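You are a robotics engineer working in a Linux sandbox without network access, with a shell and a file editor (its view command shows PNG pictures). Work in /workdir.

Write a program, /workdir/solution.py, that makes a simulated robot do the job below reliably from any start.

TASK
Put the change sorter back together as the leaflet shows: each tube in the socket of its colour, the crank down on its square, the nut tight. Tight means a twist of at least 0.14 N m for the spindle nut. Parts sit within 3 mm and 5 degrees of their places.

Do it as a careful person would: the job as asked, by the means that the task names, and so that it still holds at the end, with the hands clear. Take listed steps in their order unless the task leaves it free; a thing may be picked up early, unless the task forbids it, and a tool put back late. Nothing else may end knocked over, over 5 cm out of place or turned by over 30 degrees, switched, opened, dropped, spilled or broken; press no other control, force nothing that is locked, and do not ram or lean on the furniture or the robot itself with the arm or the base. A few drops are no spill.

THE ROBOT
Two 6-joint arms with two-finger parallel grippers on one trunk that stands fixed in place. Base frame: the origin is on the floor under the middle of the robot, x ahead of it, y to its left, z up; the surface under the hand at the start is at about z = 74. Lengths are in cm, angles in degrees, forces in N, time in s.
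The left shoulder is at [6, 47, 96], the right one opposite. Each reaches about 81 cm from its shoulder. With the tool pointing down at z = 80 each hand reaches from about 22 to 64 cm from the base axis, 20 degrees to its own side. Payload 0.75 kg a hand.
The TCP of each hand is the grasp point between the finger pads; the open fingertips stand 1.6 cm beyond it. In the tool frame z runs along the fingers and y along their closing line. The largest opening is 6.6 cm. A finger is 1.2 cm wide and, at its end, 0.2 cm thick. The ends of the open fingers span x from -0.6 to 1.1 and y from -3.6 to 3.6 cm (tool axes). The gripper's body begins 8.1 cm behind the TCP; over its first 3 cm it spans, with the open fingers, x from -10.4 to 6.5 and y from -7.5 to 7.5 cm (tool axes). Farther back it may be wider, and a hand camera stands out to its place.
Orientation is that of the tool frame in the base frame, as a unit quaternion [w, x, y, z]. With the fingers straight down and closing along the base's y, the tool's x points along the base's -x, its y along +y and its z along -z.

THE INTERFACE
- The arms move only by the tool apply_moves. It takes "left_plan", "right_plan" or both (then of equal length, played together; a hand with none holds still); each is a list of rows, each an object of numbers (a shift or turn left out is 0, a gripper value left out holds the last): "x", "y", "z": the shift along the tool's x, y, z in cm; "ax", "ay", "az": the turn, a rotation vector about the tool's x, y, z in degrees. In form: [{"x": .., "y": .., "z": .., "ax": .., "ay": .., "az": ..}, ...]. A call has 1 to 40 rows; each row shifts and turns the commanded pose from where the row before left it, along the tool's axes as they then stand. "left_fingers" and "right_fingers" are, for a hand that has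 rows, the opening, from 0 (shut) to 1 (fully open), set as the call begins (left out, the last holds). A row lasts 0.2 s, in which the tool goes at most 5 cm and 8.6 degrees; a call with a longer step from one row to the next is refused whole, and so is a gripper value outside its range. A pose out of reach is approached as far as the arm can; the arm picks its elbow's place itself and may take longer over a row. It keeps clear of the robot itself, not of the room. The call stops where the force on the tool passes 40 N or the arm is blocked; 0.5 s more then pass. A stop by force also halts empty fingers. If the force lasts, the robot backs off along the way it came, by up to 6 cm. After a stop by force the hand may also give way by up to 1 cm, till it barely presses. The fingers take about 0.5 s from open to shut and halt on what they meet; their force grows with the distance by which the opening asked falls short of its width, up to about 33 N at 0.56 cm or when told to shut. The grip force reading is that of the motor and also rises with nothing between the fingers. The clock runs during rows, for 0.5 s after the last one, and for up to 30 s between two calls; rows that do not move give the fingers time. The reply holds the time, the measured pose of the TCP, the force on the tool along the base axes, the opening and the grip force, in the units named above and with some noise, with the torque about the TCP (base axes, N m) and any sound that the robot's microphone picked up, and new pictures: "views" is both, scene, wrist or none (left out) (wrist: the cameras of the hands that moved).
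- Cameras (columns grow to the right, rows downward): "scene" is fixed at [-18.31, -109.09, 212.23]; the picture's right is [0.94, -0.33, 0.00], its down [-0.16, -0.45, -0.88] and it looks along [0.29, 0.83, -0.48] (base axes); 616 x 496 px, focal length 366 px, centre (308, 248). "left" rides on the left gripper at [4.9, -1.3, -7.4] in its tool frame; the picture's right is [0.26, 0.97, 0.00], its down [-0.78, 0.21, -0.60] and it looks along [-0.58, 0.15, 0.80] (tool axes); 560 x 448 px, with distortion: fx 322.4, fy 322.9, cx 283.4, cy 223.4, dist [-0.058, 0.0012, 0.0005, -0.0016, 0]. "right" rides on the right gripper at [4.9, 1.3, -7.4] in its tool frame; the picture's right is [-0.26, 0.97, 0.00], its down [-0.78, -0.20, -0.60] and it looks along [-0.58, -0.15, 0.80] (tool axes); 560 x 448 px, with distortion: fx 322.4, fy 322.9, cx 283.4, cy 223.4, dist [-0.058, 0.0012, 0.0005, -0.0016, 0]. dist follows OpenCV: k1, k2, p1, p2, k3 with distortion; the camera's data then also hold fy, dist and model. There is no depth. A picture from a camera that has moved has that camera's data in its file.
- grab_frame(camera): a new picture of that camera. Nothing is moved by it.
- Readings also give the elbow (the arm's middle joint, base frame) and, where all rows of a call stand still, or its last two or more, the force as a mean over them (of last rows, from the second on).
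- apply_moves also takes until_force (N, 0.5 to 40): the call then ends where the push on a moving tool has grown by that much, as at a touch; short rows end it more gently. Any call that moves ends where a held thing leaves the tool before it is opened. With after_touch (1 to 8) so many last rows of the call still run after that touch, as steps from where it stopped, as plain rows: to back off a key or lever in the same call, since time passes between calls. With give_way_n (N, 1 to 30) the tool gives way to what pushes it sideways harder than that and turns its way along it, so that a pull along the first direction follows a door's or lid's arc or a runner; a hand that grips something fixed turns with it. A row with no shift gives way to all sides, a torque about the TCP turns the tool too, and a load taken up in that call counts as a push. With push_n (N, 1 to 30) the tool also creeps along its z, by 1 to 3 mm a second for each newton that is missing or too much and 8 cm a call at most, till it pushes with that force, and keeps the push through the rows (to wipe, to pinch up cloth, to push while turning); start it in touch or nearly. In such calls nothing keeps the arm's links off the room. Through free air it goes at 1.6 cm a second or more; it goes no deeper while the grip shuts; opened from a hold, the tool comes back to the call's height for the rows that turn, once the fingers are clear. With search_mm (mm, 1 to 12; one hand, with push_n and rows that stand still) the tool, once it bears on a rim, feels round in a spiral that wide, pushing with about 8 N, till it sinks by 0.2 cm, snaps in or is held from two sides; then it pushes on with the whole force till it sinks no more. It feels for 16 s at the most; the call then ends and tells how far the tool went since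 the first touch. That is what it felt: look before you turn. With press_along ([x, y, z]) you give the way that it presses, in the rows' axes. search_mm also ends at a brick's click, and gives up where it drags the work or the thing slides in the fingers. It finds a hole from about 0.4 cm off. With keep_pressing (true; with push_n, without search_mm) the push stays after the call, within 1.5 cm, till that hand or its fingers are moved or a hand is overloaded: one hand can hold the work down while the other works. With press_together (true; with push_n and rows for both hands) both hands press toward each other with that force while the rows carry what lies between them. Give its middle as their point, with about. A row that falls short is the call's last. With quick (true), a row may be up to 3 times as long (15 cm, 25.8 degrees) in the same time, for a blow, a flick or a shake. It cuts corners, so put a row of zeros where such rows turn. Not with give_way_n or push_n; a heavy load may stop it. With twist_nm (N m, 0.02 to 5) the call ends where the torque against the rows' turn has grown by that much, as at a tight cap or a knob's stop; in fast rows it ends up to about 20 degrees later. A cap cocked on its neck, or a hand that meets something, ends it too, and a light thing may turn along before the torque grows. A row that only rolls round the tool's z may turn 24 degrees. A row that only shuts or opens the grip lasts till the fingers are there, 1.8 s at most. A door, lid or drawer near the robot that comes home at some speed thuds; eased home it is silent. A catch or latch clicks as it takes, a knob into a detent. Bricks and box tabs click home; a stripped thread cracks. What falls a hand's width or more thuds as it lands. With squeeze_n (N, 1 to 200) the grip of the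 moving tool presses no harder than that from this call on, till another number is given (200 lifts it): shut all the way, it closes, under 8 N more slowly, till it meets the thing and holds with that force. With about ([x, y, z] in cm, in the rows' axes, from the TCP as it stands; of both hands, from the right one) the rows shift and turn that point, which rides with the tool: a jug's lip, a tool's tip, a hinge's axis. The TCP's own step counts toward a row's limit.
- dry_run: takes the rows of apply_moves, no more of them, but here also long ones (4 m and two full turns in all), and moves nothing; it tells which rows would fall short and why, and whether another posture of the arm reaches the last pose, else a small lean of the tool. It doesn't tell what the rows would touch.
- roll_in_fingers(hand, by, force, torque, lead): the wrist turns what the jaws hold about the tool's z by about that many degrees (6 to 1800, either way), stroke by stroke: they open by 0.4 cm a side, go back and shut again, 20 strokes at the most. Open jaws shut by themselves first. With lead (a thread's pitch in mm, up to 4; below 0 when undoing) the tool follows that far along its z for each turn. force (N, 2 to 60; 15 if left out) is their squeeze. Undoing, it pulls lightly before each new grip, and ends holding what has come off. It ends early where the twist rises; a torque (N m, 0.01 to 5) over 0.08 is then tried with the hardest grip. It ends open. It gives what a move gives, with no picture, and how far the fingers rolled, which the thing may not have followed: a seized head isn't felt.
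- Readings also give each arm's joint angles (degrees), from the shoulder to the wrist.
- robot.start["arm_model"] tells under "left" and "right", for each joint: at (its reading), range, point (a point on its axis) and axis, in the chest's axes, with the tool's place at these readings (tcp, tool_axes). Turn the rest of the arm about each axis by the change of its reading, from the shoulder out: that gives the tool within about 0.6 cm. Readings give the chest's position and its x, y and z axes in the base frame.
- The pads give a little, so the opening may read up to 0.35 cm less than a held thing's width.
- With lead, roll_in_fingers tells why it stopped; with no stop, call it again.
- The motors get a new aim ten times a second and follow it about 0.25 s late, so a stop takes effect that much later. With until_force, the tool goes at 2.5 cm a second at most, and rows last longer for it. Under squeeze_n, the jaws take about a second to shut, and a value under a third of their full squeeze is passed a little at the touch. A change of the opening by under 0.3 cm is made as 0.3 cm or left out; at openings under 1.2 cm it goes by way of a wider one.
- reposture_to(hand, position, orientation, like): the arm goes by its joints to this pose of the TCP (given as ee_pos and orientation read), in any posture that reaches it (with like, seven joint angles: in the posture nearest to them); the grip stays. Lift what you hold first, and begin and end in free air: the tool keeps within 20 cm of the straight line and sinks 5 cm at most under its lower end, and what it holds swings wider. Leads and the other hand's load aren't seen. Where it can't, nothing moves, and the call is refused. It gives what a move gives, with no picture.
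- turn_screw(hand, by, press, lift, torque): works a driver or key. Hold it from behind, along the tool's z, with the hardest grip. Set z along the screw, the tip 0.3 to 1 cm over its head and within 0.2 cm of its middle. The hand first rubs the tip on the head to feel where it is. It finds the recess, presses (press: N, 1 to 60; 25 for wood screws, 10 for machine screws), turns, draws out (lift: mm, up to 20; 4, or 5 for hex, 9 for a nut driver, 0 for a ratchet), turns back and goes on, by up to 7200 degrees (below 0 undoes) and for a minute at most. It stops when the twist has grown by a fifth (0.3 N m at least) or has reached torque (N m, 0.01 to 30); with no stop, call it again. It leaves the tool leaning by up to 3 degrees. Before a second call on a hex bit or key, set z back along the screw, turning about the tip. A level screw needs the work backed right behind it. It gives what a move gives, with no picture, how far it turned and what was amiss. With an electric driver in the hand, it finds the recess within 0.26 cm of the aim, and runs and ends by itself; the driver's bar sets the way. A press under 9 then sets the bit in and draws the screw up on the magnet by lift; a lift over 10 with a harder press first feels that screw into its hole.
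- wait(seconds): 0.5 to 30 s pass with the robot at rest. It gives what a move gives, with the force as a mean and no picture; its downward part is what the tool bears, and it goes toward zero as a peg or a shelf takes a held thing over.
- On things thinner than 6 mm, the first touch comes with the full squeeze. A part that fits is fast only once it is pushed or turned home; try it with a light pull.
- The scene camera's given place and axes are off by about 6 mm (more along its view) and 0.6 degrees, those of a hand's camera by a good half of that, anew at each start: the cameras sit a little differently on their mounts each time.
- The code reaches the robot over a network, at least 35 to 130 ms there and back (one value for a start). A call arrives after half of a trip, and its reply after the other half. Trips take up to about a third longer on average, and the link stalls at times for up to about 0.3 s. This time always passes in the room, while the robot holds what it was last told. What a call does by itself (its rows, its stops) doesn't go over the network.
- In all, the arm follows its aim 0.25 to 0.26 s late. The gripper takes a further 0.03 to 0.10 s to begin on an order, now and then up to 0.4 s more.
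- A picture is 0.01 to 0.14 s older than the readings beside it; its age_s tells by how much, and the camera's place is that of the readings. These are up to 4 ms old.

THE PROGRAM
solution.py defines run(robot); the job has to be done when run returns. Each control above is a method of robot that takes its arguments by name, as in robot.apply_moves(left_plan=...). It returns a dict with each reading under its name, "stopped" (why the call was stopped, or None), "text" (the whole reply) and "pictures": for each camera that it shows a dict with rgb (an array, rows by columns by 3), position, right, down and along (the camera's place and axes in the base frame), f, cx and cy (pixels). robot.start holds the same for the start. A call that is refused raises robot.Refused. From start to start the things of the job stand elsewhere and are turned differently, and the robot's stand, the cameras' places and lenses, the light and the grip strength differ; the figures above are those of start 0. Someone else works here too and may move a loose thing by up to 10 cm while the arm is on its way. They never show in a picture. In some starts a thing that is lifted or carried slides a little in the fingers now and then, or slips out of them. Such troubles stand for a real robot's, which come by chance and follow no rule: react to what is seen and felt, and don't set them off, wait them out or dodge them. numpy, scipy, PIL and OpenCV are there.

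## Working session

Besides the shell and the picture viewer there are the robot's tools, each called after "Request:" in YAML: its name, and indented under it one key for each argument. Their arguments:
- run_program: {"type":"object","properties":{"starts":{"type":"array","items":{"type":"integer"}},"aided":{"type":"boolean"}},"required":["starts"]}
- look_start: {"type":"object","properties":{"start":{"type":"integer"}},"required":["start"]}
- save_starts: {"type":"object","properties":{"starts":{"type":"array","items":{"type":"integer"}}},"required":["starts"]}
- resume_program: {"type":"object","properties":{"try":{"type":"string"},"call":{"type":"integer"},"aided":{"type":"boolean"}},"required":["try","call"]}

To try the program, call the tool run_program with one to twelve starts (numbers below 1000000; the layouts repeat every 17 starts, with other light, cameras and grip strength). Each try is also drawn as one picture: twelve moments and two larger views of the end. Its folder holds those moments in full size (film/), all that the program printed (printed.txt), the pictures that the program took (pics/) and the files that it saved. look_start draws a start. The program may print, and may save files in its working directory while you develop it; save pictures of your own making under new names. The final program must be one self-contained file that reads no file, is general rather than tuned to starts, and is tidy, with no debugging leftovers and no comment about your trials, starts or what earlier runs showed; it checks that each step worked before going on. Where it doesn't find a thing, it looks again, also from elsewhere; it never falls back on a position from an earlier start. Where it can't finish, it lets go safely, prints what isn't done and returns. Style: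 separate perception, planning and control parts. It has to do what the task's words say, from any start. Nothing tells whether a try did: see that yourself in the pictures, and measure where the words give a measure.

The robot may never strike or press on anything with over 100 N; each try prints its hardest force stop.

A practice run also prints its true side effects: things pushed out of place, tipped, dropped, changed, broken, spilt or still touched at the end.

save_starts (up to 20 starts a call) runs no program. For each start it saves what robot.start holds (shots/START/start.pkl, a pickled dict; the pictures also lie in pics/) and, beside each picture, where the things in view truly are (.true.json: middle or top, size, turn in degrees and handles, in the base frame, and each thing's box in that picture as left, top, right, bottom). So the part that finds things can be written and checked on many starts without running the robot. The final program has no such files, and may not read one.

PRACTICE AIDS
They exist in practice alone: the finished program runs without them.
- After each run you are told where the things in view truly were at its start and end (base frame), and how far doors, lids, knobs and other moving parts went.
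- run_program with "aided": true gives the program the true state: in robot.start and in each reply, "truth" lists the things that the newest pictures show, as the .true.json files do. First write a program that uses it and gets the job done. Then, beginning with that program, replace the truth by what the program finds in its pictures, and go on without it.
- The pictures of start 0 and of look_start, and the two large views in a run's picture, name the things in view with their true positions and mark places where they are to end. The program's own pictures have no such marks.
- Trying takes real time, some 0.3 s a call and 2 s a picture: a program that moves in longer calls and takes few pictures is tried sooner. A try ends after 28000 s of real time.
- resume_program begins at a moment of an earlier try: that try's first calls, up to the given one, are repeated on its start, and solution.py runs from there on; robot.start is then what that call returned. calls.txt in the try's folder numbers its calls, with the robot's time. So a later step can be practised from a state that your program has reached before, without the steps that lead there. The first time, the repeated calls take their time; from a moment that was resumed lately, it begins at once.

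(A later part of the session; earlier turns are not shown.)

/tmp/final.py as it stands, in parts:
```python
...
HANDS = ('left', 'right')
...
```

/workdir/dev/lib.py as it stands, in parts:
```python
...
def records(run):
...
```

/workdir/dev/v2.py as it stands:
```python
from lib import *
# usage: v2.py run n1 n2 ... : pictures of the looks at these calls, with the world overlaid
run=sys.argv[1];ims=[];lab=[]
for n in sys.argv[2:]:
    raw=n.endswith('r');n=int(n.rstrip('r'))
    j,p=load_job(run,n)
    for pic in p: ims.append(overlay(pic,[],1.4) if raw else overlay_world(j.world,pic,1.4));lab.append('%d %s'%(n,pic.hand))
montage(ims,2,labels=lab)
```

View /workdir/v/a.png

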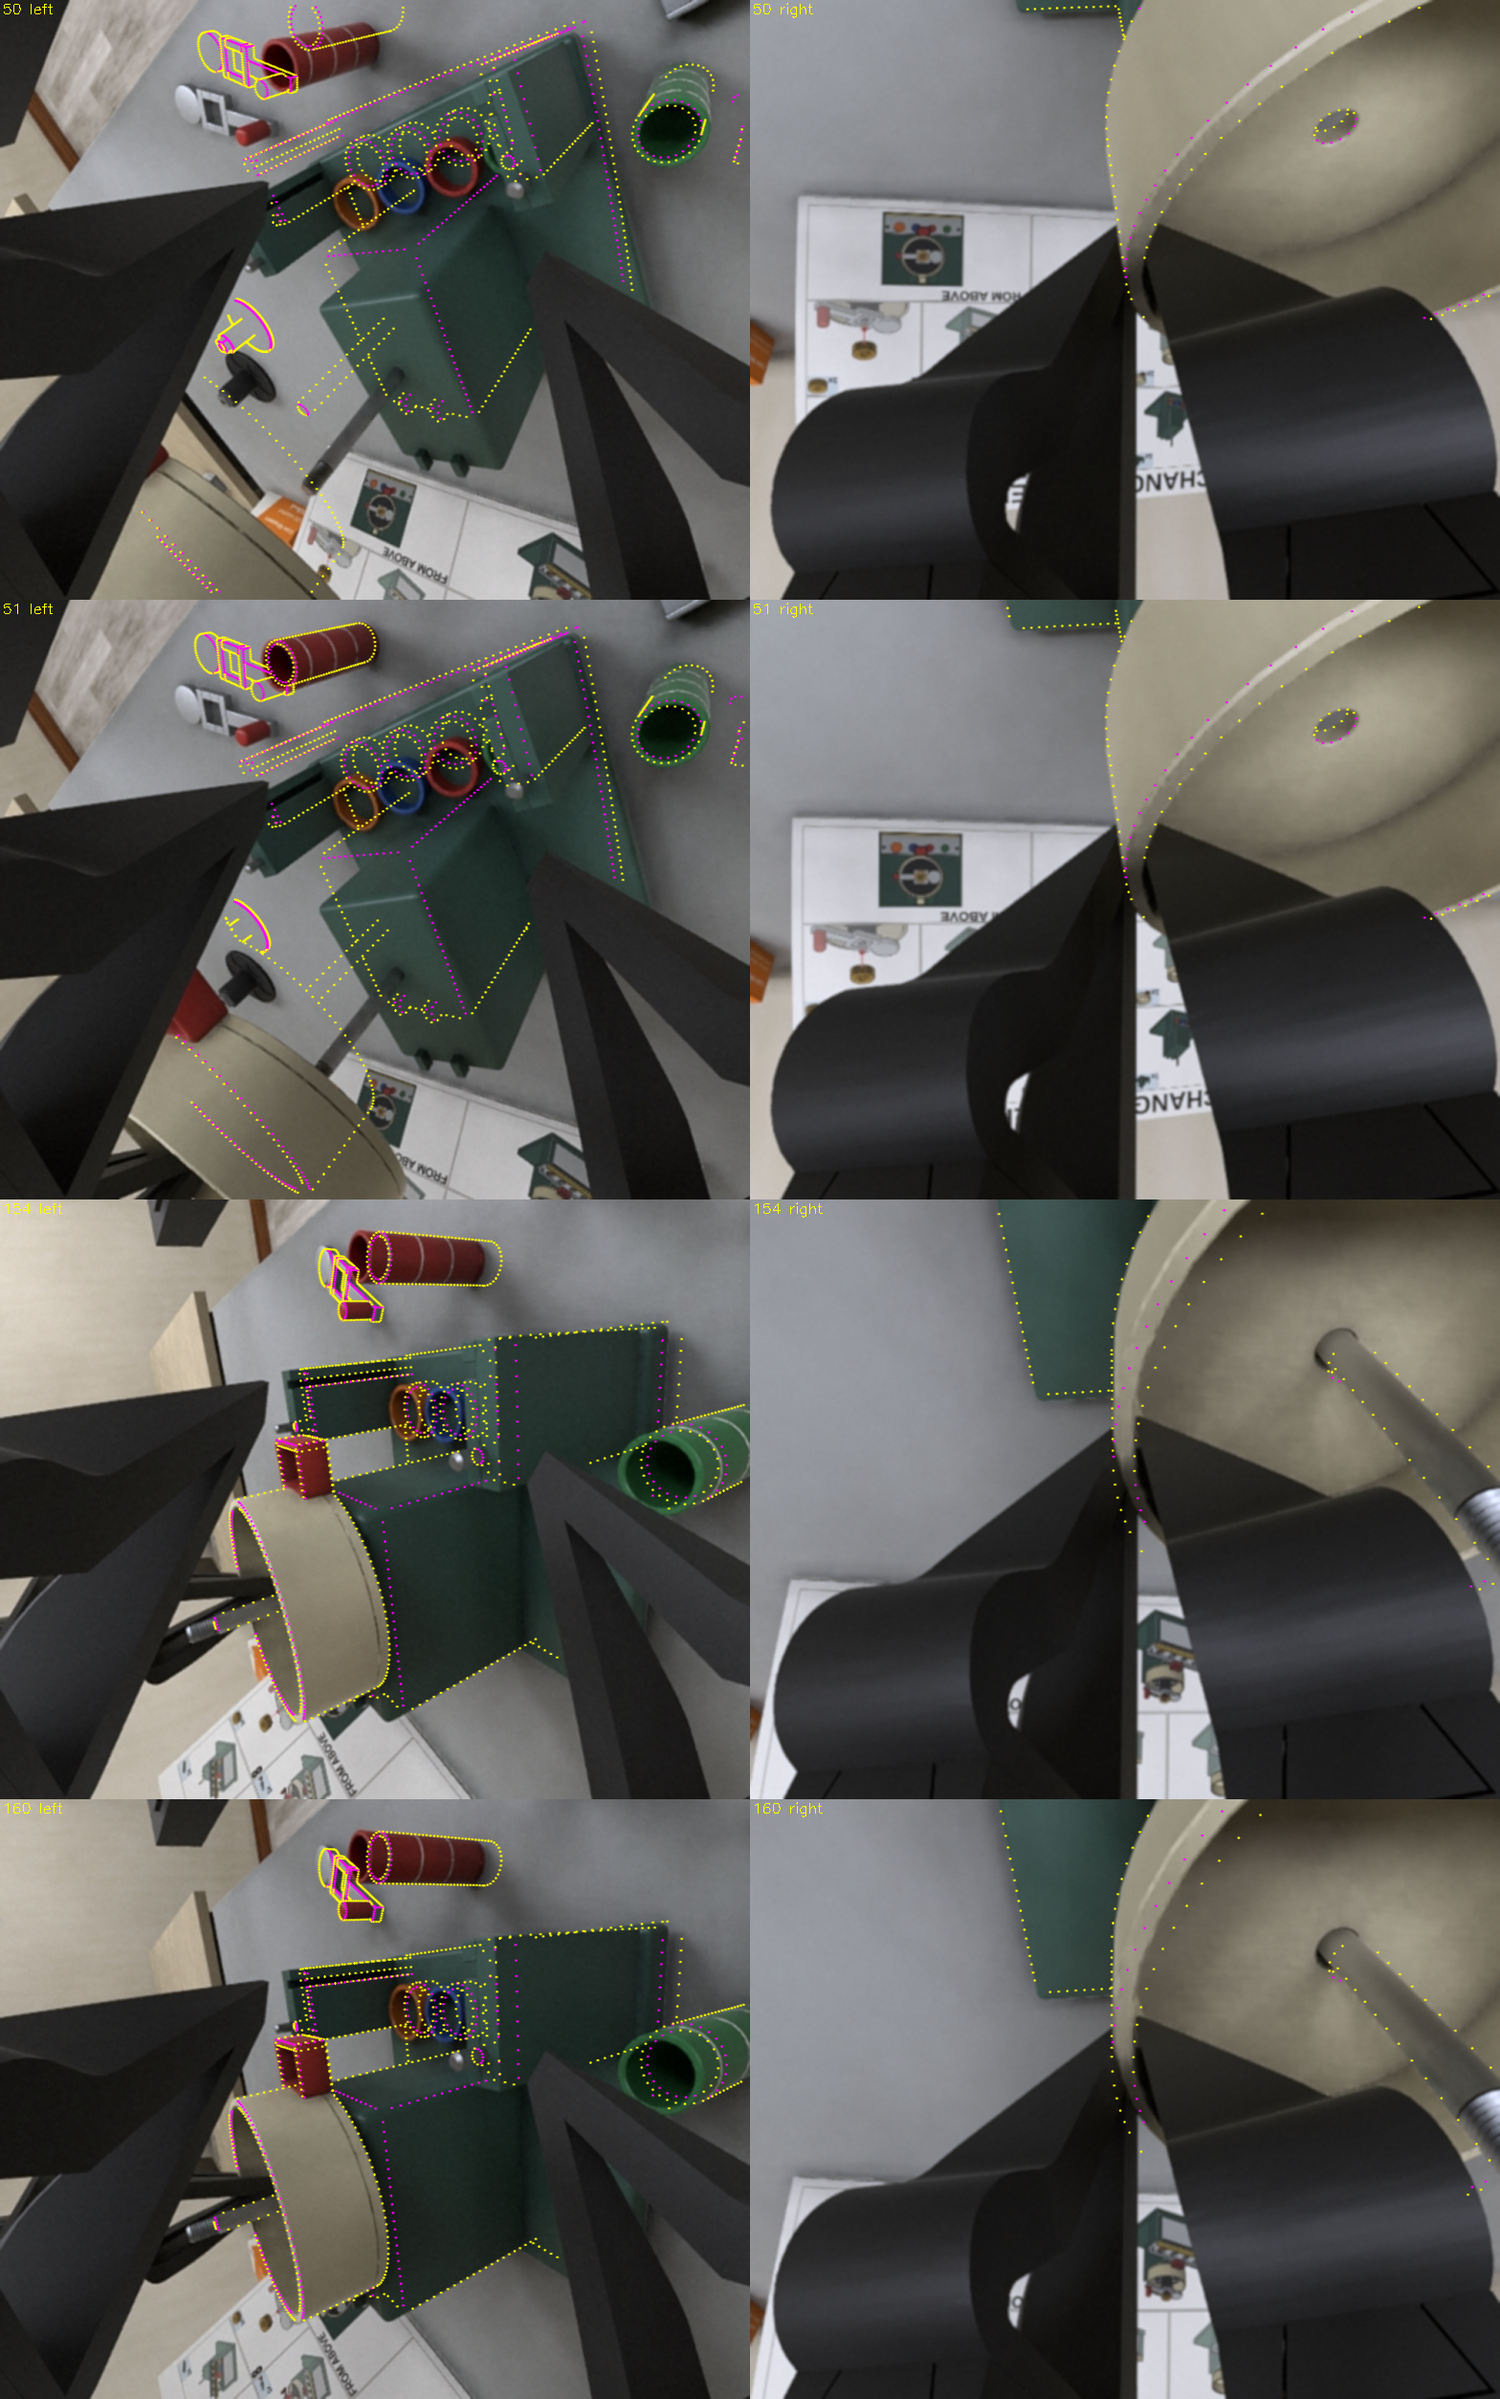

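```bash
cd /workdir/dev; sed -n 1,13p ../runs/049_start515/looks.txt | cut -c1-330; cat > t_err.py <<'E'
from lib import *
run=sys.argv[1];lo,hi=int(sys.argv[2]),int(sys.argv[3])
for x in records(run):
    if x[0]=='note' and x[1]=='look' and lo<=x[2]['n']<=hi:
        S=x[2]['state'];w=S['world'];sp=np.sqrt(np.diag(w['spread']));s=''
        for h in HANDS: s+=' %s %s sd %s give %s'%(h[0],S['errors'][h][0].round(1),sp[w['slots'][h]][:6].round(1),S['errors'][h][1][1:5].round(1))
        print(x[2]['n'],s,'T %.2f'%w['poses']['table'][2,3],'B',w['poses'].get('base',np.eye(4))[:3,3])
E
python3 t_err.py 049_start515 0 200 | cut -c1-260 | awk 'NR<24 || NR%6==0'
```

```text
  3 
  6 l:shie 0.96/0.77/0.99
  8 l:base 0.30/0.35/0.70! l:rail 0.84/0.51/0.98 l:quar 1.00/0.46/0.96 l:penn 0.55/0.30/0.26! l:stan 0.86/0.37/0.94! l:shie 1.00/0.74/0.99
 10 l:rail 0.23/0.57/0.84 l:quar 1.00/0.46/0.75 l:stan 0.82/0.59/0.92 l:shie 0.51/0.71/0.77
 13 r:base 0.53/0.62/0.98 r:bowl 1.00/0.75/0.98 r:rail 0.38/0.66/0.98 r:nick 1.00/0.75/1.00 r:penn 1.00/0.65/1.00 r:cran 1.00/0.66/1.00
 15 r:base 0.44/0.53/0.99 r:bowl 1.00/0.75/0.95 r:nick 0.47/0.78/1.00 r:nut 1.00/0.68/1.00 r:cran 1.00/0.75/1.00
 17 r:base 0.25/0.67/0.94 r:bowl 0.60/0.80/0.99 r:disc 1.00/0.73/0.95 r:nut 1.00/0.67/0.96 r:cran 1.00/0.64/1.00
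 20 l:base 0.28/0.40/0.75! l:rail 1.00/0.61/1.00 l:quar 1.00/0.56/1.00 l:nick 0.46/0.37/0.45! l:stan 0.91/0.42/0.88! l:shie 0.97/0.75/1.00
 22 r:bowl 0.62/0.76/0.94 r:nut 0.37/0.78/0.61
 24 r:bowl 0.42/0.63/0.90
 29 r:bowl 0.34/0.61/0.51 r:nut 0.39/0.81/0.62
 31 r:bowl 0.33/0.69/0.74
 33 r:bowl 0.33/0.71/0.61
3  l [ 0.  0.  0.  0. -0.  0.] sd [1.1 0.4 0.5 2.2 1.8 3.2] give [0. 0. 0. 0.] r [ 0.2 -0.   0.  -0.7 -2.2  0.1] sd [0.9 0.4 0.5 0.3 0.4 3.1] give [-0.  0.  0.  0.] T 74.11 B [46.79 -3.82  0.  ]
6  l [ 1.  -0.2 -0.1 -4.2  0.6 -1. ] sd [0.9 0.4 0.5 0.5 1.3 2.2] give [-0.1 -0.1 -0.  -0. ] r [ 0.1  0.1  0.1 -0.7 -2.4  0.1] sd [0.9 0.4 0.5 0.3 0.4 3.1] give [0.  0.1 0.  0. ] T 73.95 B [46.82 -3.8   0.  ]
8  l [ 0.4 -0.1 -0.2 -4.   1.5 -2.1] sd [0.8 0.4 0.5 0.4 0.6 0.6] give [-0.  -0.3 -0.  -0.2] r [ 0.1  0.1  0.1 -0.7 -2.4  0.1] sd [0.9 0.4 0.5 0.3 0.4 3.1] give [0.  0.1 0.  0. ] T 73.95 B [46.82 -3.8   0.  ]
10  l [ 0.5 -0.4 -0.1 -3.4  0.8 -3.7] sd [0.8 0.4 0.5 0.3 0.4 0.4] give [-0.2 -0.1  0.1 -0.2] r [ 0.1  0.1  0.1 -0.6 -2.6  0.1] sd [0.9 0.4 0.5 0.3 0.4 3.1] give [0.  0.1 0.  0. ] T 73.86 B [46.83 -3.78  0.  ]
13  l [ 3.2 -0.4 -0.1 -3.1  0.7 -3.3] sd [0.6 0.4 0.5 0.3 0.4 0.4] give [-0.1 -0.2  0.1 -0.3] r [-0.4  0.2  0.  -0.6 -2.4  4.8] sd [0.4 0.4 0.5 0.2 0.3 0.4] give [ 0.2  0.1  0.  -0. ] T 73.75 B [47.99 -5.34  0.  ]
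15  l [ 3.2 -0.4 -0.1 -3.1  0.7 -3.3] sd [0.6 0.4 0.5 0.3 0.4 0.4] give [-0.1 -0.2  0.1 -0.2] r [-0.4  0.   0.1 -0.6 -2.5  5.1] sd [0.4 0.3 0.4 0.2 0.3 0.3] give [ 0.2  0.2 -0.  -0.1] T 73.76 B [47.95 -5.4   0.  ]
17  l [ 3.2 -0.4 -0.1 -3.1  0.7 -3.3] sd [0.5 0.4 0.5 0.3 0.4 0.4] give [-0.1 -0.2  0.1 -0.2] r [-0.4  0.1  0.  -0.5 -2.5  5.1] sd [0.4 0.3 0.4 0.2 0.3 0.3] give [ 0.1  0.1 -0.3 -0.1] T 73.75 B [48.04 -5.36  0.  ]
20  l [ 2.9 -1.1  0.6 -2.3 -0.  -3.7] sd [0.5 0.4 0.5 0.2 0.3 0.3] give [-0.4  0.4 -0.5  0. ] r [-0.3  0.2  0.1 -0.5 -2.7  5. ] sd [0.4 0.3 0.4 0.2 0.3 0.3] give [ 0.2  0.2 -0.3 -0.1] T 73.59 B [47.94 -5.25  0.  ]
22  l [ 3.  -1.1  0.6 -2.3 -0.  -3.7] sd [0.5 0.4 0.5 0.2 0.3 0.3] give [-0.4  0.4 -0.5  0. ] r [-0.3  0.2 -0.1 -0.6 -2.7  5.3] sd [0.4 0.3 0.4 0.1 0.2 0.2] give [ 0.2  0.1 -0.3 -0.2] T 73.64 B [48.02 -5.25  0.  ]
24  l [ 3.  -1.2  0.6 -2.3 -0.  -3.7] sd [0.5 0.4 0.5 0.2 0.3 0.3] give [-0.4  0.4 -0.5  0. ] r [-0.3  0.2 -0.1 -0.6 -2.7  5.3] sd [0.4 0.3 0.4 0.1 0.2 0.2] give [ 0.2  0.2 -0.3 -0.2] T 73.65 B [48.01 -5.26  0.  ]
29  l [ 3.  -1.2  0.6 -2.3 -0.  -3.7] sd [0.5 0.4 0.5 0.2 0.3 0.3] give [-0.4  0.4 -0.5  0. ] r [-0.2  0.2 -0.1 -0.6 -2.7  5.3] sd [0.4 0.3 0.4 0.1 0.2 0.2] give [ 0.2  0.2 -0.3 -0.2] T 73.65 B [48.03 -5.25  0.  ]
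31  l [ 3.  -1.2  0.6 -2.3 -0.  -3.7] sd [0.5 0.4 0.5 0.2 0.3 0.3] give [-0.4  0.4 -0.5  0. ] r [-0.2  0.2 -0.1 -0.6 -2.7  5.3] sd [0.4 0.3 0.4 0.1 0.2 0.2] give [ 0.2  0.2 -0.3 -0.2] T 73.65 B [48.03 -5.25  0.  ]
33  l [ 3.  -1.2  0.6 -2.3 -0.  -3.7] sd [0.5 0.4 0.5 0.2 0.3 0.3] give [-0.4  0.4 -0.5  0. ] r [-0.2  0.2 -0.1 -0.6 -2.7  5.3] sd [0.4 0.3 0.4 0.1 0.2 0.2] give [ 0.2  0.2 -0.3 -0.2] T 73.65 B [48.03 -5.25  0.  ]
37  l [ 3.  -1.1  0.6 -2.3 -0.  -3.7] sd [0.5 0.4 0.5 0.2 0.3 0.3] give [-0.4  0.4 -0.5  0. ] r [-0.3  0.3 -0.2 -0.6 -2.7  5.3] sd [0.3 0.3 0.4 0.1 0.2 0.2] give [ 0.2  0.1 -0.3 -0.2] T 73.64 B [48.04 -5.26  0.  ]
39  l [ 3.  -1.2  0.6 -2.3 -0.  -3.7] sd [0.5 0.4 0.5 0.2 0.3 0.3] give [-0.4  0.4 -0.5  0. ] r [-0.3  0.3 -0.2 -0.6 -2.7  5.2] sd [0.3 0.3 0.4 0.1 0.2 0.2] give [ 0.2  0.2 -0.3 -0.1] T 73.67 B [48.04 -5.24  0.  ]
41  l [ 3.  -1.2  0.6 -2.3 -0.  -3.7] sd [0.5 0.4 0.5 0.2 0.2 0.3] give [-0.4  0.4 -0.5  0. ] r [-0.3  0.3 -0.3 -0.6 -2.7  5.2] sd [0.3 0.3 0.4 0.1 0.2 0.2] give [ 0.2  0.2 -0.3 -0.1] T 73.67 B [48.04 -5.24  0.  ]
46  l [ 3.  -1.2  0.6 -2.3 -0.  -3.7] sd [0.5 0.4 0.5 0.2 0.2 0.3] give [-0.4  0.4 -0.5  0. ] r [-0.3  0.3 -0.3 -0.6 -2.7  5.2] sd [0.3 0.3 0.4 0.1 0.2 0.2] give [ 0.2  0.2 -0.3 -0.1] T 73.67 B [48.04 -5.24  0.  ]
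49  l [ 3.  -1.1  0.6 -2.3  0.  -3.8] sd [0.5 0.4 0.5 0.2 0.2 0.3] give [-0.4  0.3 -0.5  0. ] r [-0.3  0.3 -0.3 -0.6 -2.7  5.2] sd [0.3 0.3 0.4 0.1 0.2 0.2] give [ 0.2  0.2 -0.3 -0.1] T 73.67 B [48.05 -5.24  0.  ]
51  l [ 3.2 -1.2  0.6 -2.3  0.  -3.8] sd [0.4 0.4 0.5 0.2 0.2 0.3] give [-0.4  0.4 -0.5  0. ] r [-0.5  0.3 -0.3 -0.6 -2.7  5.2] sd [0.3 0.3 0.4 0.1 0.2 0.2] give [ 0.2  0.2 -0.3 -0.1] T 73.67 B [48.16 -5.36  0.  ]
56  l [ 3.1 -1.1  0.5 -1.9  0.6 -3.4] sd [0.4 0.3 0.4 0.1 0.2 0.2] give [-0.2  0.3 -0.7  0.1] r [-0.3  0.3 -0.3 -0.6 -2.7  5.2] sd [0.3 0.3 0.4 0.1 0.2 0.2] give [ 0.2  0.2 -0.3 -0.1] T 73.62 B [48.09 -4.8   0.  ]
58  l [ 1.4 -0.9  0.3 -1.5  0.6 -3.1] sd [0.2 0.3 0.4 0.1 0.2 0.2] give [-0.3  0.2 -0.9 -0.1] r [ 0.4  0.4 -0.3 -0.6 -2.8  5.2] sd [0.2 0.3 0.4 0.1 0.2 0.2] give [ 0.3  0.3 -0.3 -0.1] T 73.57 B [47.25 -4.38  0.  ]
60  l [ 1.4 -1.   0.4 -1.4  0.5 -3. ] sd [0.1 0.3 0.4 0.1 0.2 0.2] give [-0.3  0.3 -0.8  0.1] r [ 0.4  0.4 -0.3 -0.6 -2.8  5.2] sd [0.2 0.3 0.4 0.1 0.2 0.2] give [ 0.3  0.3 -0.3 -0.1] T 73.59 B [47.3 -4.4  0. ]
63  l [ 1.3 -1.1  0.4 -1.4  0.6 -3. ] sd [0.1 0.3 0.4 0.1 0.2 0.2] give [-0.3  0.4 -0.7  0.2] r [ 0.7  0.3 -0.2 -0.7 -2.7  5.1] sd [0.1 0.3 0.4 0.1 0.2 0.2] give [ 0.2  0.2 -0.3 -0. ] T 73.62 B [47.24 -4.27  0.  ]
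65  l [ 1.3 -1.1  0.4 -1.4  0.6 -3. ] sd [0.1 0.3 0.4 0.1 0.2 0.2] give [-0.3  0.4 -0.7  0.2] r [ 0.7  0.3 -0.2 -0.7 -2.7  5.1] sd [0.1 0.3 0.4 0.1 0.2 0.2] give [ 0.2  0.2 -0.3 -0. ] T 73.62 B [47.24 -4.27  0.  ]
79  l [ 1.2 -0.9  0.3 -1.3  1.  -3.1] sd [0.1 0.3 0.4 0.1 0.1 0.2] give [-0.4  0.3 -0.6 -0. ] r [ 0.8  0.4 -0.2 -0.7 -2.7  5.1] sd [0.1 0.3 0.3 0.1 0.2 0.2] give [ 0.2  0.2 -0.3 -0.1] T 73.62 B [47.13 -4.2   0.  ]
93  l [ 1.2 -0.3 -0.3 -1.   0.9 -3.2] sd [0.1 0.3 0.4 0.1 0.1 0.2] give [-0.4  0.5 -0.7  0. ] r [ 0.6  0.4 -0.4 -0.7 -2.7  5.2] sd [0.1 0.3 0.3 0.1 0.1 0.2] give [ 0.2  0.6 -0.2 -0.1] T 73.51 B [46.96 -4.38  0.  ]
107  l [ 1.2 -0.4 -0.2 -0.9  0.9 -3.4] sd [0.1 0.3 0.4 0.1 0.1 0.1] give [-0.3  0.4 -0.6  0.1] r [ 0.8  0.2 -0.  -0.7 -2.8  5.4] sd [0.1 0.2 0.3 0.1 0.1 0.1] give [ 0.5  0.4 -0.1 -0.2] T 73.49 B [46.88 -4.39  0.  ]
121  l [ 0.9 -0.1 -0.3 -0.6  1.  -3.3] sd [0.1 0.2 0.4 0.1 0.1 0.1] give [-0.   0.1 -0.6  0.1] r [ 0.8  0.4 -0.1 -0.7 -2.8  5.3] sd [0.1 0.2 0.2 0.1 0.1 0.1] give [ 0.4  0.3 -0.2 -0.2] T 73.43 B [46.97 -4.42  0.  ]
138  l [ 0.8 -0.3  0.1 -0.4  1.2 -3.4] sd [0.1 0.2 0.4 0.1 0.1 0.1] give [ 0.1 -0.3 -0.2 -0.2] r [ 0.8  0.4 -0.1 -0.7 -2.7  5.3] sd [0.1 0.2 0.2 0.1 0.1 0.1] give [ 0.3  0.2 -0.2 -0.1] T 73.46 B [46.91 -4.47  0.  ]
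156  l [ 0.8 -0.3  0.1 -0.4  1.2 -3.4] sd [0.1 0.2 0.4 0.1 0.1 0.1] give [ 0.1 -0.3 -0.2 -0.2] r [ 0.8  0.4 -0.1 -0.7 -2.7  5.3] sd [0.1 0.2 0.2 0.1 0.1 0.1] give [ 0.3  0.2 -0.2 -0.1] T 73.45 B [46.91 -4.44  0.  ]
173  l [ 0.8 -0.3  0.1 -0.4  1.2 -3.4] sd [0.1 0.2 0.4 0.1 0.1 0.1] give [ 0.1 -0.3 -0.2 -0.2] r [ 0.8  0.4 -0.1 -0.7 -2.7  5.3] sd [0.1 0.2 0.2 0.1 0.1 0.1] give [ 0.2  0.2 -0.2 -0.1] T 73.45 B [46.94 -4.43  0.  ]
190  l [ 0.8 -0.3  0.2 -0.4  1.2 -3.4] sd [0.1 0.2 0.4 0.1 0.1 0.1] give [ 0.1 -0.3 -0.2 -0.2] r [ 0.8  0.4 -0.1 -0.7 -2.7  5.3] sd [0.1 0.2 0.2 0.1 0.1 0.1] give [ 0.2  0.2 -0.2 -0.1] T 73.45 B [46.91 -4.45  0.  ]/workdir/dev/t_err.py:5: RuntimeWarning: invalid value encountered in sqrt
  S=x[2]['state'];w=S['world'];sp=np.sqrt(np.diag(w['spread']));s=''
```

```bash
cd /workdir/dev; cat replay.py; sed -n 60,244p ../src/d_perception.py
```

```text
from lib import *
# usage: replay.py run upto : replays the perception of a run from its start, with the present code (survey part only)
def replay(run,upto,verbose=True,hook=None):
    R=[x for x in records(run) if x[0]!='note']
    class Rb: start=R[0][2]
    b=Workbench(Rb);w=b.world
    ti=World.take_in
    def take_in(self,hand,name,s):
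        before=self.pose(hand+' camera','table')[:3,3]
        ti(self,hand,name,s)
        if verbose: print('   ',hand[0],name,'%.2f/%.2f/%.2f'%(s.shown,s.edges,s.colours),'cam',self.pose(hand+' camera','table')[:3,3]-before,'off',self.linkages[hand].errors[0],'table %.2f'%self.poses['table'][2,3])
    World.take_in=take_in
    for n,x in enumerate(R[1:upto+1],1):
        r=x[2];w.read(r)
        hands=[h for h in HANDS if h in (r.get('pictures') or {})]
        if hands:
            if verbose: print(n,hands)
            class Rb2:
                def apply_moves(**k): return r
            b.robot=Rb2;seen=b.look(*hands);b.lose_missed()
            if hook: hook(n,b,seen)
    World.take_in=ti
    return b
if __name__=='__main__': replay(sys.argv[1],int(sys.argv[2]))
        patches = []
        for tool, opening in hands:
            for finger in transform(tool, finger_corners(opening, np.linspace(1.62, -7.3, 15))):
                patches += list(np.concatenate([finger[1:], finger[:-1]], 1))
        circle = turn('z', np.arange(0, 360, 30))[:, :2, 0]
        for centre, radius in balls:
            across = unit(np.cross(centre, [0, 1, 0]))
            patches.append(centre + radius * circle @ [across, np.cross(unit(centre), across)])
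        patches = [points for points in patches if unit(points)[:, 2].max() > 0.55]
        depth = np.full(self.size[::-1], np.inf, np.float32)
        for points in sorted(patches, key=lambda points: -points[:, 2].mean()):
            cv2.fillConvexPoly(depth, cv2.convexHull(self.project(points).astype(np.int32)),
                               points[:, 2].mean())
        return cv2.erode(depth, np.ones((2 * margin + 1,) * 2, np.uint8))


def sample(image, pixels):
    return cv2.remap(image, pixels.astype(np.float32), None, cv2.INTER_LINEAR,
                     borderMode=cv2.BORDER_REPLICATE)


def slopes(image):
    return [cv2.Sobel(image, cv2.CV_32F, *order, scale=1 / 8) for order in ((1, 0), (0, 1))]


def edge_worth(slope, level):
    """How surely, from 0 to 1, a slope of colour at this brightness is an edge."""
    contrast = (slope / (0.02 + 0.05 * level)) ** 2
    return contrast / (contrast + 2)


class Picture:
    """A hand camera's picture, scaled to the table's colour."""

    def __init__(self, hand, lens, rgb, white, cover):
        self.hand, self.lens, self.cover = hand, lens, cover
        self.image = cv2.GaussianBlur(rgb / white, (0, 0), 0.6).astype(np.float32)
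        across, down = slopes(self.image)
        xx, xy, yy = (cv2.transform(a * b, np.ones((1, 3))) for a, b in
                      ((across, across), (across, down), (down, down)))
        worth = edge_worth(np.sqrt(xx + yy), cv2.cvtColor(self.image, cv2.COLOR_RGB2GRAY)) / (xx + yy + 1e-9)
        # Twice an edge's direction, as a vector, so that crossing edges cancel out.
        self.edge_field = cv2.GaussianBlur(cv2.merge([(xx - yy) * worth, 2 * xy * worth]), (0, 0), 1.5)
        self.hsv = cv2.cvtColor(cv2.GaussianBlur(self.image, (0, 0), 0.7), cv2.COLOR_RGB2HSV)
        self.hsv[..., 0] = (self.hsv[..., 0] + 60) % 360 - 60
        self._masks, self._borders = {}, {}

    def mask(self, colour):
        if colour not in self._masks:
            low, high = np.array(COLOUR_SPANS[colour], float).T
            self._masks[colour] = (cv2.inRange(self.hsv, low, high) > 0).astype(np.float32)
        return self._masks[colour]

    def border_field(self, colour):
        """Vectors that point out of the patches of a colour, about 1 long at their borders."""
        if colour not in self._borders:
            self._borders[colour] = -6.0 * cv2.merge(slopes(cv2.GaussianBlur(self.mask(colour), (0, 0), 2.5)))
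        return self._borders[colour]

    def blobs(self, colour, within=1):
        """Middles and areas of the patches of a colour, largest first."""
        mask = (self.mask(colour) * np.isinf(self.cover) * within).astype(np.uint8)
        mask = cv2.morphologyEx(mask, cv2.MORPH_CLOSE, np.ones((3, 3), np.uint8))
        _, _, stats, middles = cv2.connectedComponentsWithStats(mask)
        order = [i for i in 1 + np.argsort(-stats[1:, 4]) if stats[i, 4] >= 25]
        return middles[order], stats[order, 4]


def trace(shape, pose, picture, others=()):
    """The outline of a body at a pose in the camera's frame, less what the other bodies hide."""
    lens, eye = picture.lens, inverse(pose)[:3, 3]
    outline = shape.outline(eye)
    seen = np.flatnonzero(~shape.hides(outline.probes, eye))
    whole = len(seen)
    seen = seen[lens.sees(transform(pose, outline.points[seen]), picture.cover)]
    for other, other_pose in others:
        local = transform(inverse(other_pose) @ pose, np.vstack([outline.probes[seen], eye]))
        seen = seen[~other.hides(local[:-1], local[-1])]
    points, tangents, outward, rim, colours, _ = (column[seen] for column in outline)
    placed = transform(pose, points)
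    pixels = lens.project(placed)
    along, out = (100 * (lens.project(transform(pose, points + 0.01 * way)) - pixels)
                  for way in (tangents, outward))
    normals = unit(along) @ [[0, 1], [-1, 0]]
    normals *= np.where((out * normals).sum(1, keepdims=True) < 0, -1, 1)
    kept = np.linalg.norm(along, axis=1) * placed[:, 2] > 0.25 * lens.focal[0]
    weights = np.where(rim, 1.0, 0.4) * np.where(colours == GLASS, 0.3, 1.0)
    columns = points, pixels, normals, weights, np.where(rim, colours, ANY)
    return Trace(*(column[kept] for column in columns), len(seen) / max(whole, 1))


def pixel_slopes(lens, pose, points):
    """How the pixels of a body's points move with a twist of its pose (n x 2 x 6)."""
    placed = transform(pose, points)
    pixels = lens.project(placed)
    shifts = np.stack([1e3 * (lens.project(placed + 1e-3 * axis) - pixels) for axis in pose[:3, :3].T], -1)
    return np.concatenate([shifts, np.cross(points[:, None], shifts)], -1)


def seek_outline(shape, pose, spread, picture, others, random):
    """The pose, within its covariance, whose outline lies best on the picture; and its score."""
    found = trace(shape, pose, picture, others)
    if len(found.points) < 8:
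        return pose, -np.inf
    points, pixels, normals, weights, colours = (column[::len(found.points) // 110 + 1] for column in found[:5])
    motion = pixel_slopes(picture.lens, pose, points)
    doubled = np.c_[normals[:, 0] ** 2 - normals[:, 1] ** 2, 2 * normals.prod(1)]
    root = np.linalg.cholesky(spread)
    best, width = np.zeros(6), 1.3 * np.eye(6)
    for count in (900, 300, 200, 200):
        draws = np.vstack([best, best + random.standard_normal((count, 6)) @ width.T])
        moved = pixels + (draws @ (motion @ root).reshape(-1, 6).T).reshape(len(draws), -1, 2)
        match = np.einsum('kni,ni->kn', sample(picture.edge_field, moved), doubled)
        for colour in set(colours) & set(COLOUR_SPANS):
            chosen = colours == colour
            match[:, chosen] += np.einsum('kni,ni->kn', sample(picture.border_field(colour), moved[:, chosen]),
                                          normals[chosen])
        scores = match @ weights / weights.sum() - 0.004 * (draws ** 2).sum(1)
        order = np.argsort(-scores)
        best, leaders = draws[order[0]], draws[order[:24]]
        width = np.linalg.cholesky(0.6 * np.cov(leaders.T) + 0.05 * width @ width.T)
    return pose @ twist_pose(root @ best), scores.max() * found.shown ** 0.5


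def edge_candidates(picture, found, reach):
    """Offsets and worths of the edges that cross each point's normal."""
    steps = np.arange(-reach - 1, reach + 1.01, 0.5)
    lines = found.pixels[:, None] + steps[:, None] * found.normals[:, None]
    sideways = (found.normals @ [[0, 1], [-1, 0]])[:, None]
    profile = sum(sample(picture.image, lines + aside * sideways) for aside in (-1.2, 0, 1.2)) / 3
    slope = np.linalg.norm(profile[:, 2:] - profile[:, :-2], axis=2)
    before, here, after = slope[:, :-2], slope[:, 1:-1], slope[:, 2:]
    fine = np.clip(0.25 * (before - after) / np.minimum(before - 2 * here + after, -1e-9), -0.3, 0.3)
    peaks = (here >= before) & (here > after)
    return steps[2:-2] + fine, peaks * edge_worth(here, profile[:, 2:-2].mean(2))


def fit_outline(shape, pose, expected, spread, picture, others, reaches=(6, 3)):
    """Draws a pose onto the picture's edges, held to the expected one by its covariance."""
    prior = np.linalg.inv(spread)
    for reach in reaches:
        found = trace(shape, pose, picture, others)
        if len(found.points) < 8:
            return None
        offsets, worths = edge_candidates(picture, found, reach)
        motion = np.einsum('ni,nij->nj', found.normals, pixel_slopes(picture.lens, pose, found.points))
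        strain, step = pose_twist(inverse(expected) @ pose), np.zeros(6)
        rows = np.arange(len(motion))
        for scale in np.repeat(np.maximum(reach * np.array([0.5, 0.35, 0.25, 0.2]), 0.6), 2):
            misses = offsets - (motion @ step)[:, None]
            chosen = (worths / (1 + (misses / scale) ** 2)).argmax(1)
            miss, worth = misses[rows, chosen], found.weights * worths[rows, chosen]
            weighted = motion.T * worth / (1 + (miss / scale) ** 2) ** 2 / max(1, scale ** 2)
            information = weighted @ motion
            step += np.linalg.solve(information + prior, weighted @ miss - prior @ (strain + step))
        pose = pose @ twist_pose(step)
    inside = found.pixels + ((motion @ step - 2.0)[:, None] * found.normals)
    matches = [sample(picture.mask(colour), inside[None, found.colours == colour])[0]
               for colour in set(found.colours) & set(COLOUR_SPANS)]
    return Sighting(pose, information, prior @ (strain + step), found.shown,
                    (worth / (1 + miss ** 2)).sum() / found.weights.sum(),
                    np.concatenate(matches).mean() if matches else 0.6)


class Fingers:
    """The edges by which a hand's own camera sees its fingers."""

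    # Two ends, measured from the pad, the span between them that is used, and the way out.
    EDGES = [((0.735, 0.146, 1.626), (1.769, 2.475, -3.5), (0.03, 0.65, 16), (1, 1, 0)),
             ((0.735, 0, 1.626), (-0.259, 0, 1.597), (0.2, 0.8, 6), (0, -1, 0.2)),
             ((-0.259, 0, 1.597), (-2.448, 0.609, -4.5), (0.04, 0.8, 16), (0, -1, 0))]

    def __init__(self, opening):
        self.rows = []
        for (first, last, span, outward), side in product(self.EDGES, ([1, 1, 1], [1, -1, 1])):
            way = np.subtract(last, first)
            self.rows += [np.array([np.add(first, [0, opening / 2, 0]) + share * way, unit(way), outward]) * side
                          for share in np.linspace(*span)]

    def outline(self, eye):
        points, tangents, outward = np.swapaxes(self.rows, 0, 1)
        return Outline(points, tangents, outward, np.ones(len(points), bool), np.full(len(points), BLACK), points)

    def hides(self, points, eye):
        return np.zeros(len(points), bool)
```

```bash
cd /workdir/dev; python3 replay.py 049_start515 20 | cut -c1-150; python3 v2.py 049_start515 6 8 10 20
```

```text
3 ['left', 'right']
    l left 1.00/0.88/1.00 cam [ 0.05 -0.52  0.  ] off [ 0.  0.  0.  0. -0.  0.] table 74.00
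    r right 1.00/0.78/1.00 cam [-0.17 -0.17 -0.09] off [-0.  0.  0. -0. -0.  0.] table 74.00
    r base 0.87/0.61/0.99 cam [ 0.33  0.35 -0.31] off [ 0.14 -0.01  0.04 -0.64 -2.36  0.05] table 74.14
    r bowl 1.00/0.68/1.00 cam [-0.   -0.01  0.01] off [ 0.15 -0.02  0.04 -0.68 -2.34  0.07] table 74.13
    r penny tube 1.00/0.67/1.00 cam [-0.   -0.    0.01] off [ 0.15 -0.02  0.04 -0.67 -2.31  0.07] table 74.13
    r crank 1.00/0.61/1.00 cam [-0.01 -0.02  0.03] off [ 0.15 -0.02  0.03 -0.66 -2.21  0.07] table 74.11
6 ['left']
    l left 1.00/0.96/1.00 cam [-0.01 -0.01 -0.  ] off [ 0.  0.  0.  0. -0.  0.] table 74.11
    l rail 0.96/0.62/1.00 cam [-0.08  0.17  1.11] off [ 1.   -0.17 -0.07 -4.46 -0.37  1.3 ] table 73.98
    l quarter tube 1.00/0.54/1.00 cam [-0.06 -0.01  0.1 ] off [ 0.96 -0.21 -0.1  -4.26  0.61 -0.78] table 73.93
    l stand 0.94/0.45/0.96 cam [ 0.03 -0.01 -0.05] off [ 0.96 -0.18 -0.08 -4.26  0.53 -0.8 ] table 73.95
    l shield 0.96/0.77/0.99 cam [-0.01 -0.    0.01] off [ 0.95 -0.19 -0.08 -4.25  0.64 -1.05] table 73.95
8 ['left']
    l left 1.00/0.96/1.00 cam [ 0. -0. -0.] off [ 0.96 -0.19 -0.08 -4.26  0.65 -1.06] table 73.95
    l rail 0.84/0.51/0.98 cam [0.27 0.13 0.24] off [ 1.06 -0.14 -0.1  -4.41  0.06 -1.89] table 73.95
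    l quarter tube 1.00/0.46/0.96 cam [-0.16  0.24 -0.07] off [ 1.27 -0.33 -0.09 -4.04  0.88 -1.93] table 73.93
    l nickel tube 1.00/0.67/1.00 cam [-0.08 -0.02 -0.02] off [ 1.23 -0.28 -0.13 -3.92  1.4  -1.95] table 73.89
    l shield 1.00/0.74/0.99 cam [-0.19 -0.71 -0.09] off [ 0.37 -0.11 -0.2  -4.04  1.5  -2.08] table 73.95
10 ['left']
    l left 1.00/0.90/0.95 cam [ 0.01  0.02 -0.  ] off [ 0.39 -0.11 -0.2  -4.06  1.5  -2.07] table 73.95
    l rail 0.23/0.57/0.84 cam [0.12 0.34 0.29] off [ 0.53 -0.41  0.09 -3.77  0.4  -3.82] table 73.90
    l quarter tube 1.00/0.46/0.75 cam [-0.06  0.08  0.18] off [ 0.52 -0.4  -0.08 -3.39  0.76 -3.73] table 73.85
    l stand 0.82/0.59/0.92 cam [ 0.01  0.   -0.02] off [ 0.52 -0.38 -0.09 -3.4   0.76 -3.73] table 73.86
    l shield 0.51/0.71/0.77 cam [ 0.    0.01 -0.  ] off [ 0.53 -0.38 -0.09 -3.39  0.76 -3.74] table 73.86
13 ['right']
    r right 1.00/0.83/1.00 cam [-0.01  0.01  0.01] off [ 0.13  0.14  0.14 -0.6  -2.54  0.08] table 73.86
    r base 0.53/0.62/0.98 cam [0.23 0.41 0.17] off [ 0.06  0.28 -0.03 -0.56 -2.48  4.84] table 73.82
    r bowl 1.00/0.75/0.98 cam [0.01 0.02 0.04] off [ 0.12  0.32 -0.09 -0.57 -2.44  4.81] table 73.80
    r disc 0.81/0.68/0.97 cam [-0.   -0.01 -0.01] off [ 0.12  0.3  -0.08 -0.57 -2.46  4.77] table 73.80
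    r rail 0.38/0.66/0.98 cam [-0.  -0.2  0. ] off [-0.19  0.19  0.03 -0.61 -2.46  4.67] table 73.78
    r nickel tube 1.00/0.75/1.00 cam [ 0.13 -0.39  0.  ] off [-0.93  0.14  0.08 -0.65 -2.45  4.51] table 73.77
    r penny tube 1.00/0.65/1.00 cam [-0.1   0.24  0.02] off [-0.48  0.13  0.08 -0.62 -2.46  4.74] table 73.75
    r nut 1.00/0.70/1.00 cam [0.   0.   0.01] off [-0.47  0.14  0.07 -0.63 -2.45  4.76] table 73.75
    r crank 1.00/0.66/1.00 cam [0.   0.03 0.02] off [-0.41  0.17  0.03 -0.64 -2.42  4.8 ] table 73.75
15 ['right']
    r right 1.00/0.92/1.00 cam [-0.01  0.   -0.  ] off [-0.42  0.17  0.03 -0.6  -2.42  4.79] table 73.74
    r base 0.44/0.53/0.99 cam [ 0.04 -0.   -0.06] off [-0.44  0.19  0.05 -0.61 -2.43  4.82] table 73.75
    r bowl 1.00/0.75/0.95 cam [-0.09  0.    0.04] off [-0.38  0.07  0.11 -0.62 -2.45  4.99] table 73.76
    r nickel tube 0.47/0.78/1.00 cam [-0.04 -0.01  0.02] off [-0.37  0.03  0.13 -0.61 -2.44  5.01] table 73.77
    r nut 1.00/0.68/1.00 cam [0. 0. 0.] off [-0.37  0.04  0.13 -0.61 -2.44  5.01] table 73.76
    r crank 1.00/0.75/1.00 cam [-0.01  0.01 -0.01] off [-0.35  0.02  0.14 -0.61 -2.46  5.05] table 73.76
17 ['right']
    r right 1.00/0.95/1.00 cam [0. 0. 0.] off [-0.36  0.02  0.14 -0.59 -2.45  5.05] table 73.76
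    r base 0.25/0.67/0.94 cam [0.05 0.01 0.14] off [-0.39 -0.07  0.17 -0.55 -2.55  5.13] table 73.76
    r bowl 0.60/0.80/0.99 cam [ 0.05 -0.05  0.04] off [-0.44  0.06  0.11 -0.5  -2.57  5.05] table 73.73
    r disc 1.00/0.73/0.95 cam [-0.01  0.04  0.01] off [-0.38  0.08  0.1  -0.5  -2.55  5.03] table 73.74
    r nut 1.00/0.67/0.96 cam [ 0.03 -0.04 -0.01] off [-0.44  0.09  0.06 -0.5  -2.52  5.03] table 73.76
    r crank 1.00/0.64/1.00 cam [ 0.03 -0.    0.03] off [-0.43  0.14  0.01 -0.47 -2.49  5.1 ] table 73.75
20 ['left']
    l left 1.00/0.96/1.00 cam [ 0.  0. -0.] off [ 3.24 -0.35 -0.06 -3.12  0.69 -3.28] table 73.75
    l rail 1.00/0.61/1.00 cam [-0.    0.31  0.31] off [ 3.5  -0.58  0.01 -2.89  0.68 -3.3 ] table 73.71
    l quarter tube 1.00/0.56/1.00 cam [-0.21 -0.12  0.3 ] off [ 3.02 -0.97  0.36 -2.35  0.32 -3.75] table 73.64
    l dime tube 0.98/0.67/1.00 cam [-0.01 -0.    0.01] off [ 3.01 -0.97  0.36 -2.33  0.33 -3.74] table 73.64
    l shield 0.97/0.75/1.00 cam [-0.03 -0.06 -0.02] off [ 2.92 -1.1   0.58 -2.31 -0.04 -3.73] table 73.59
```

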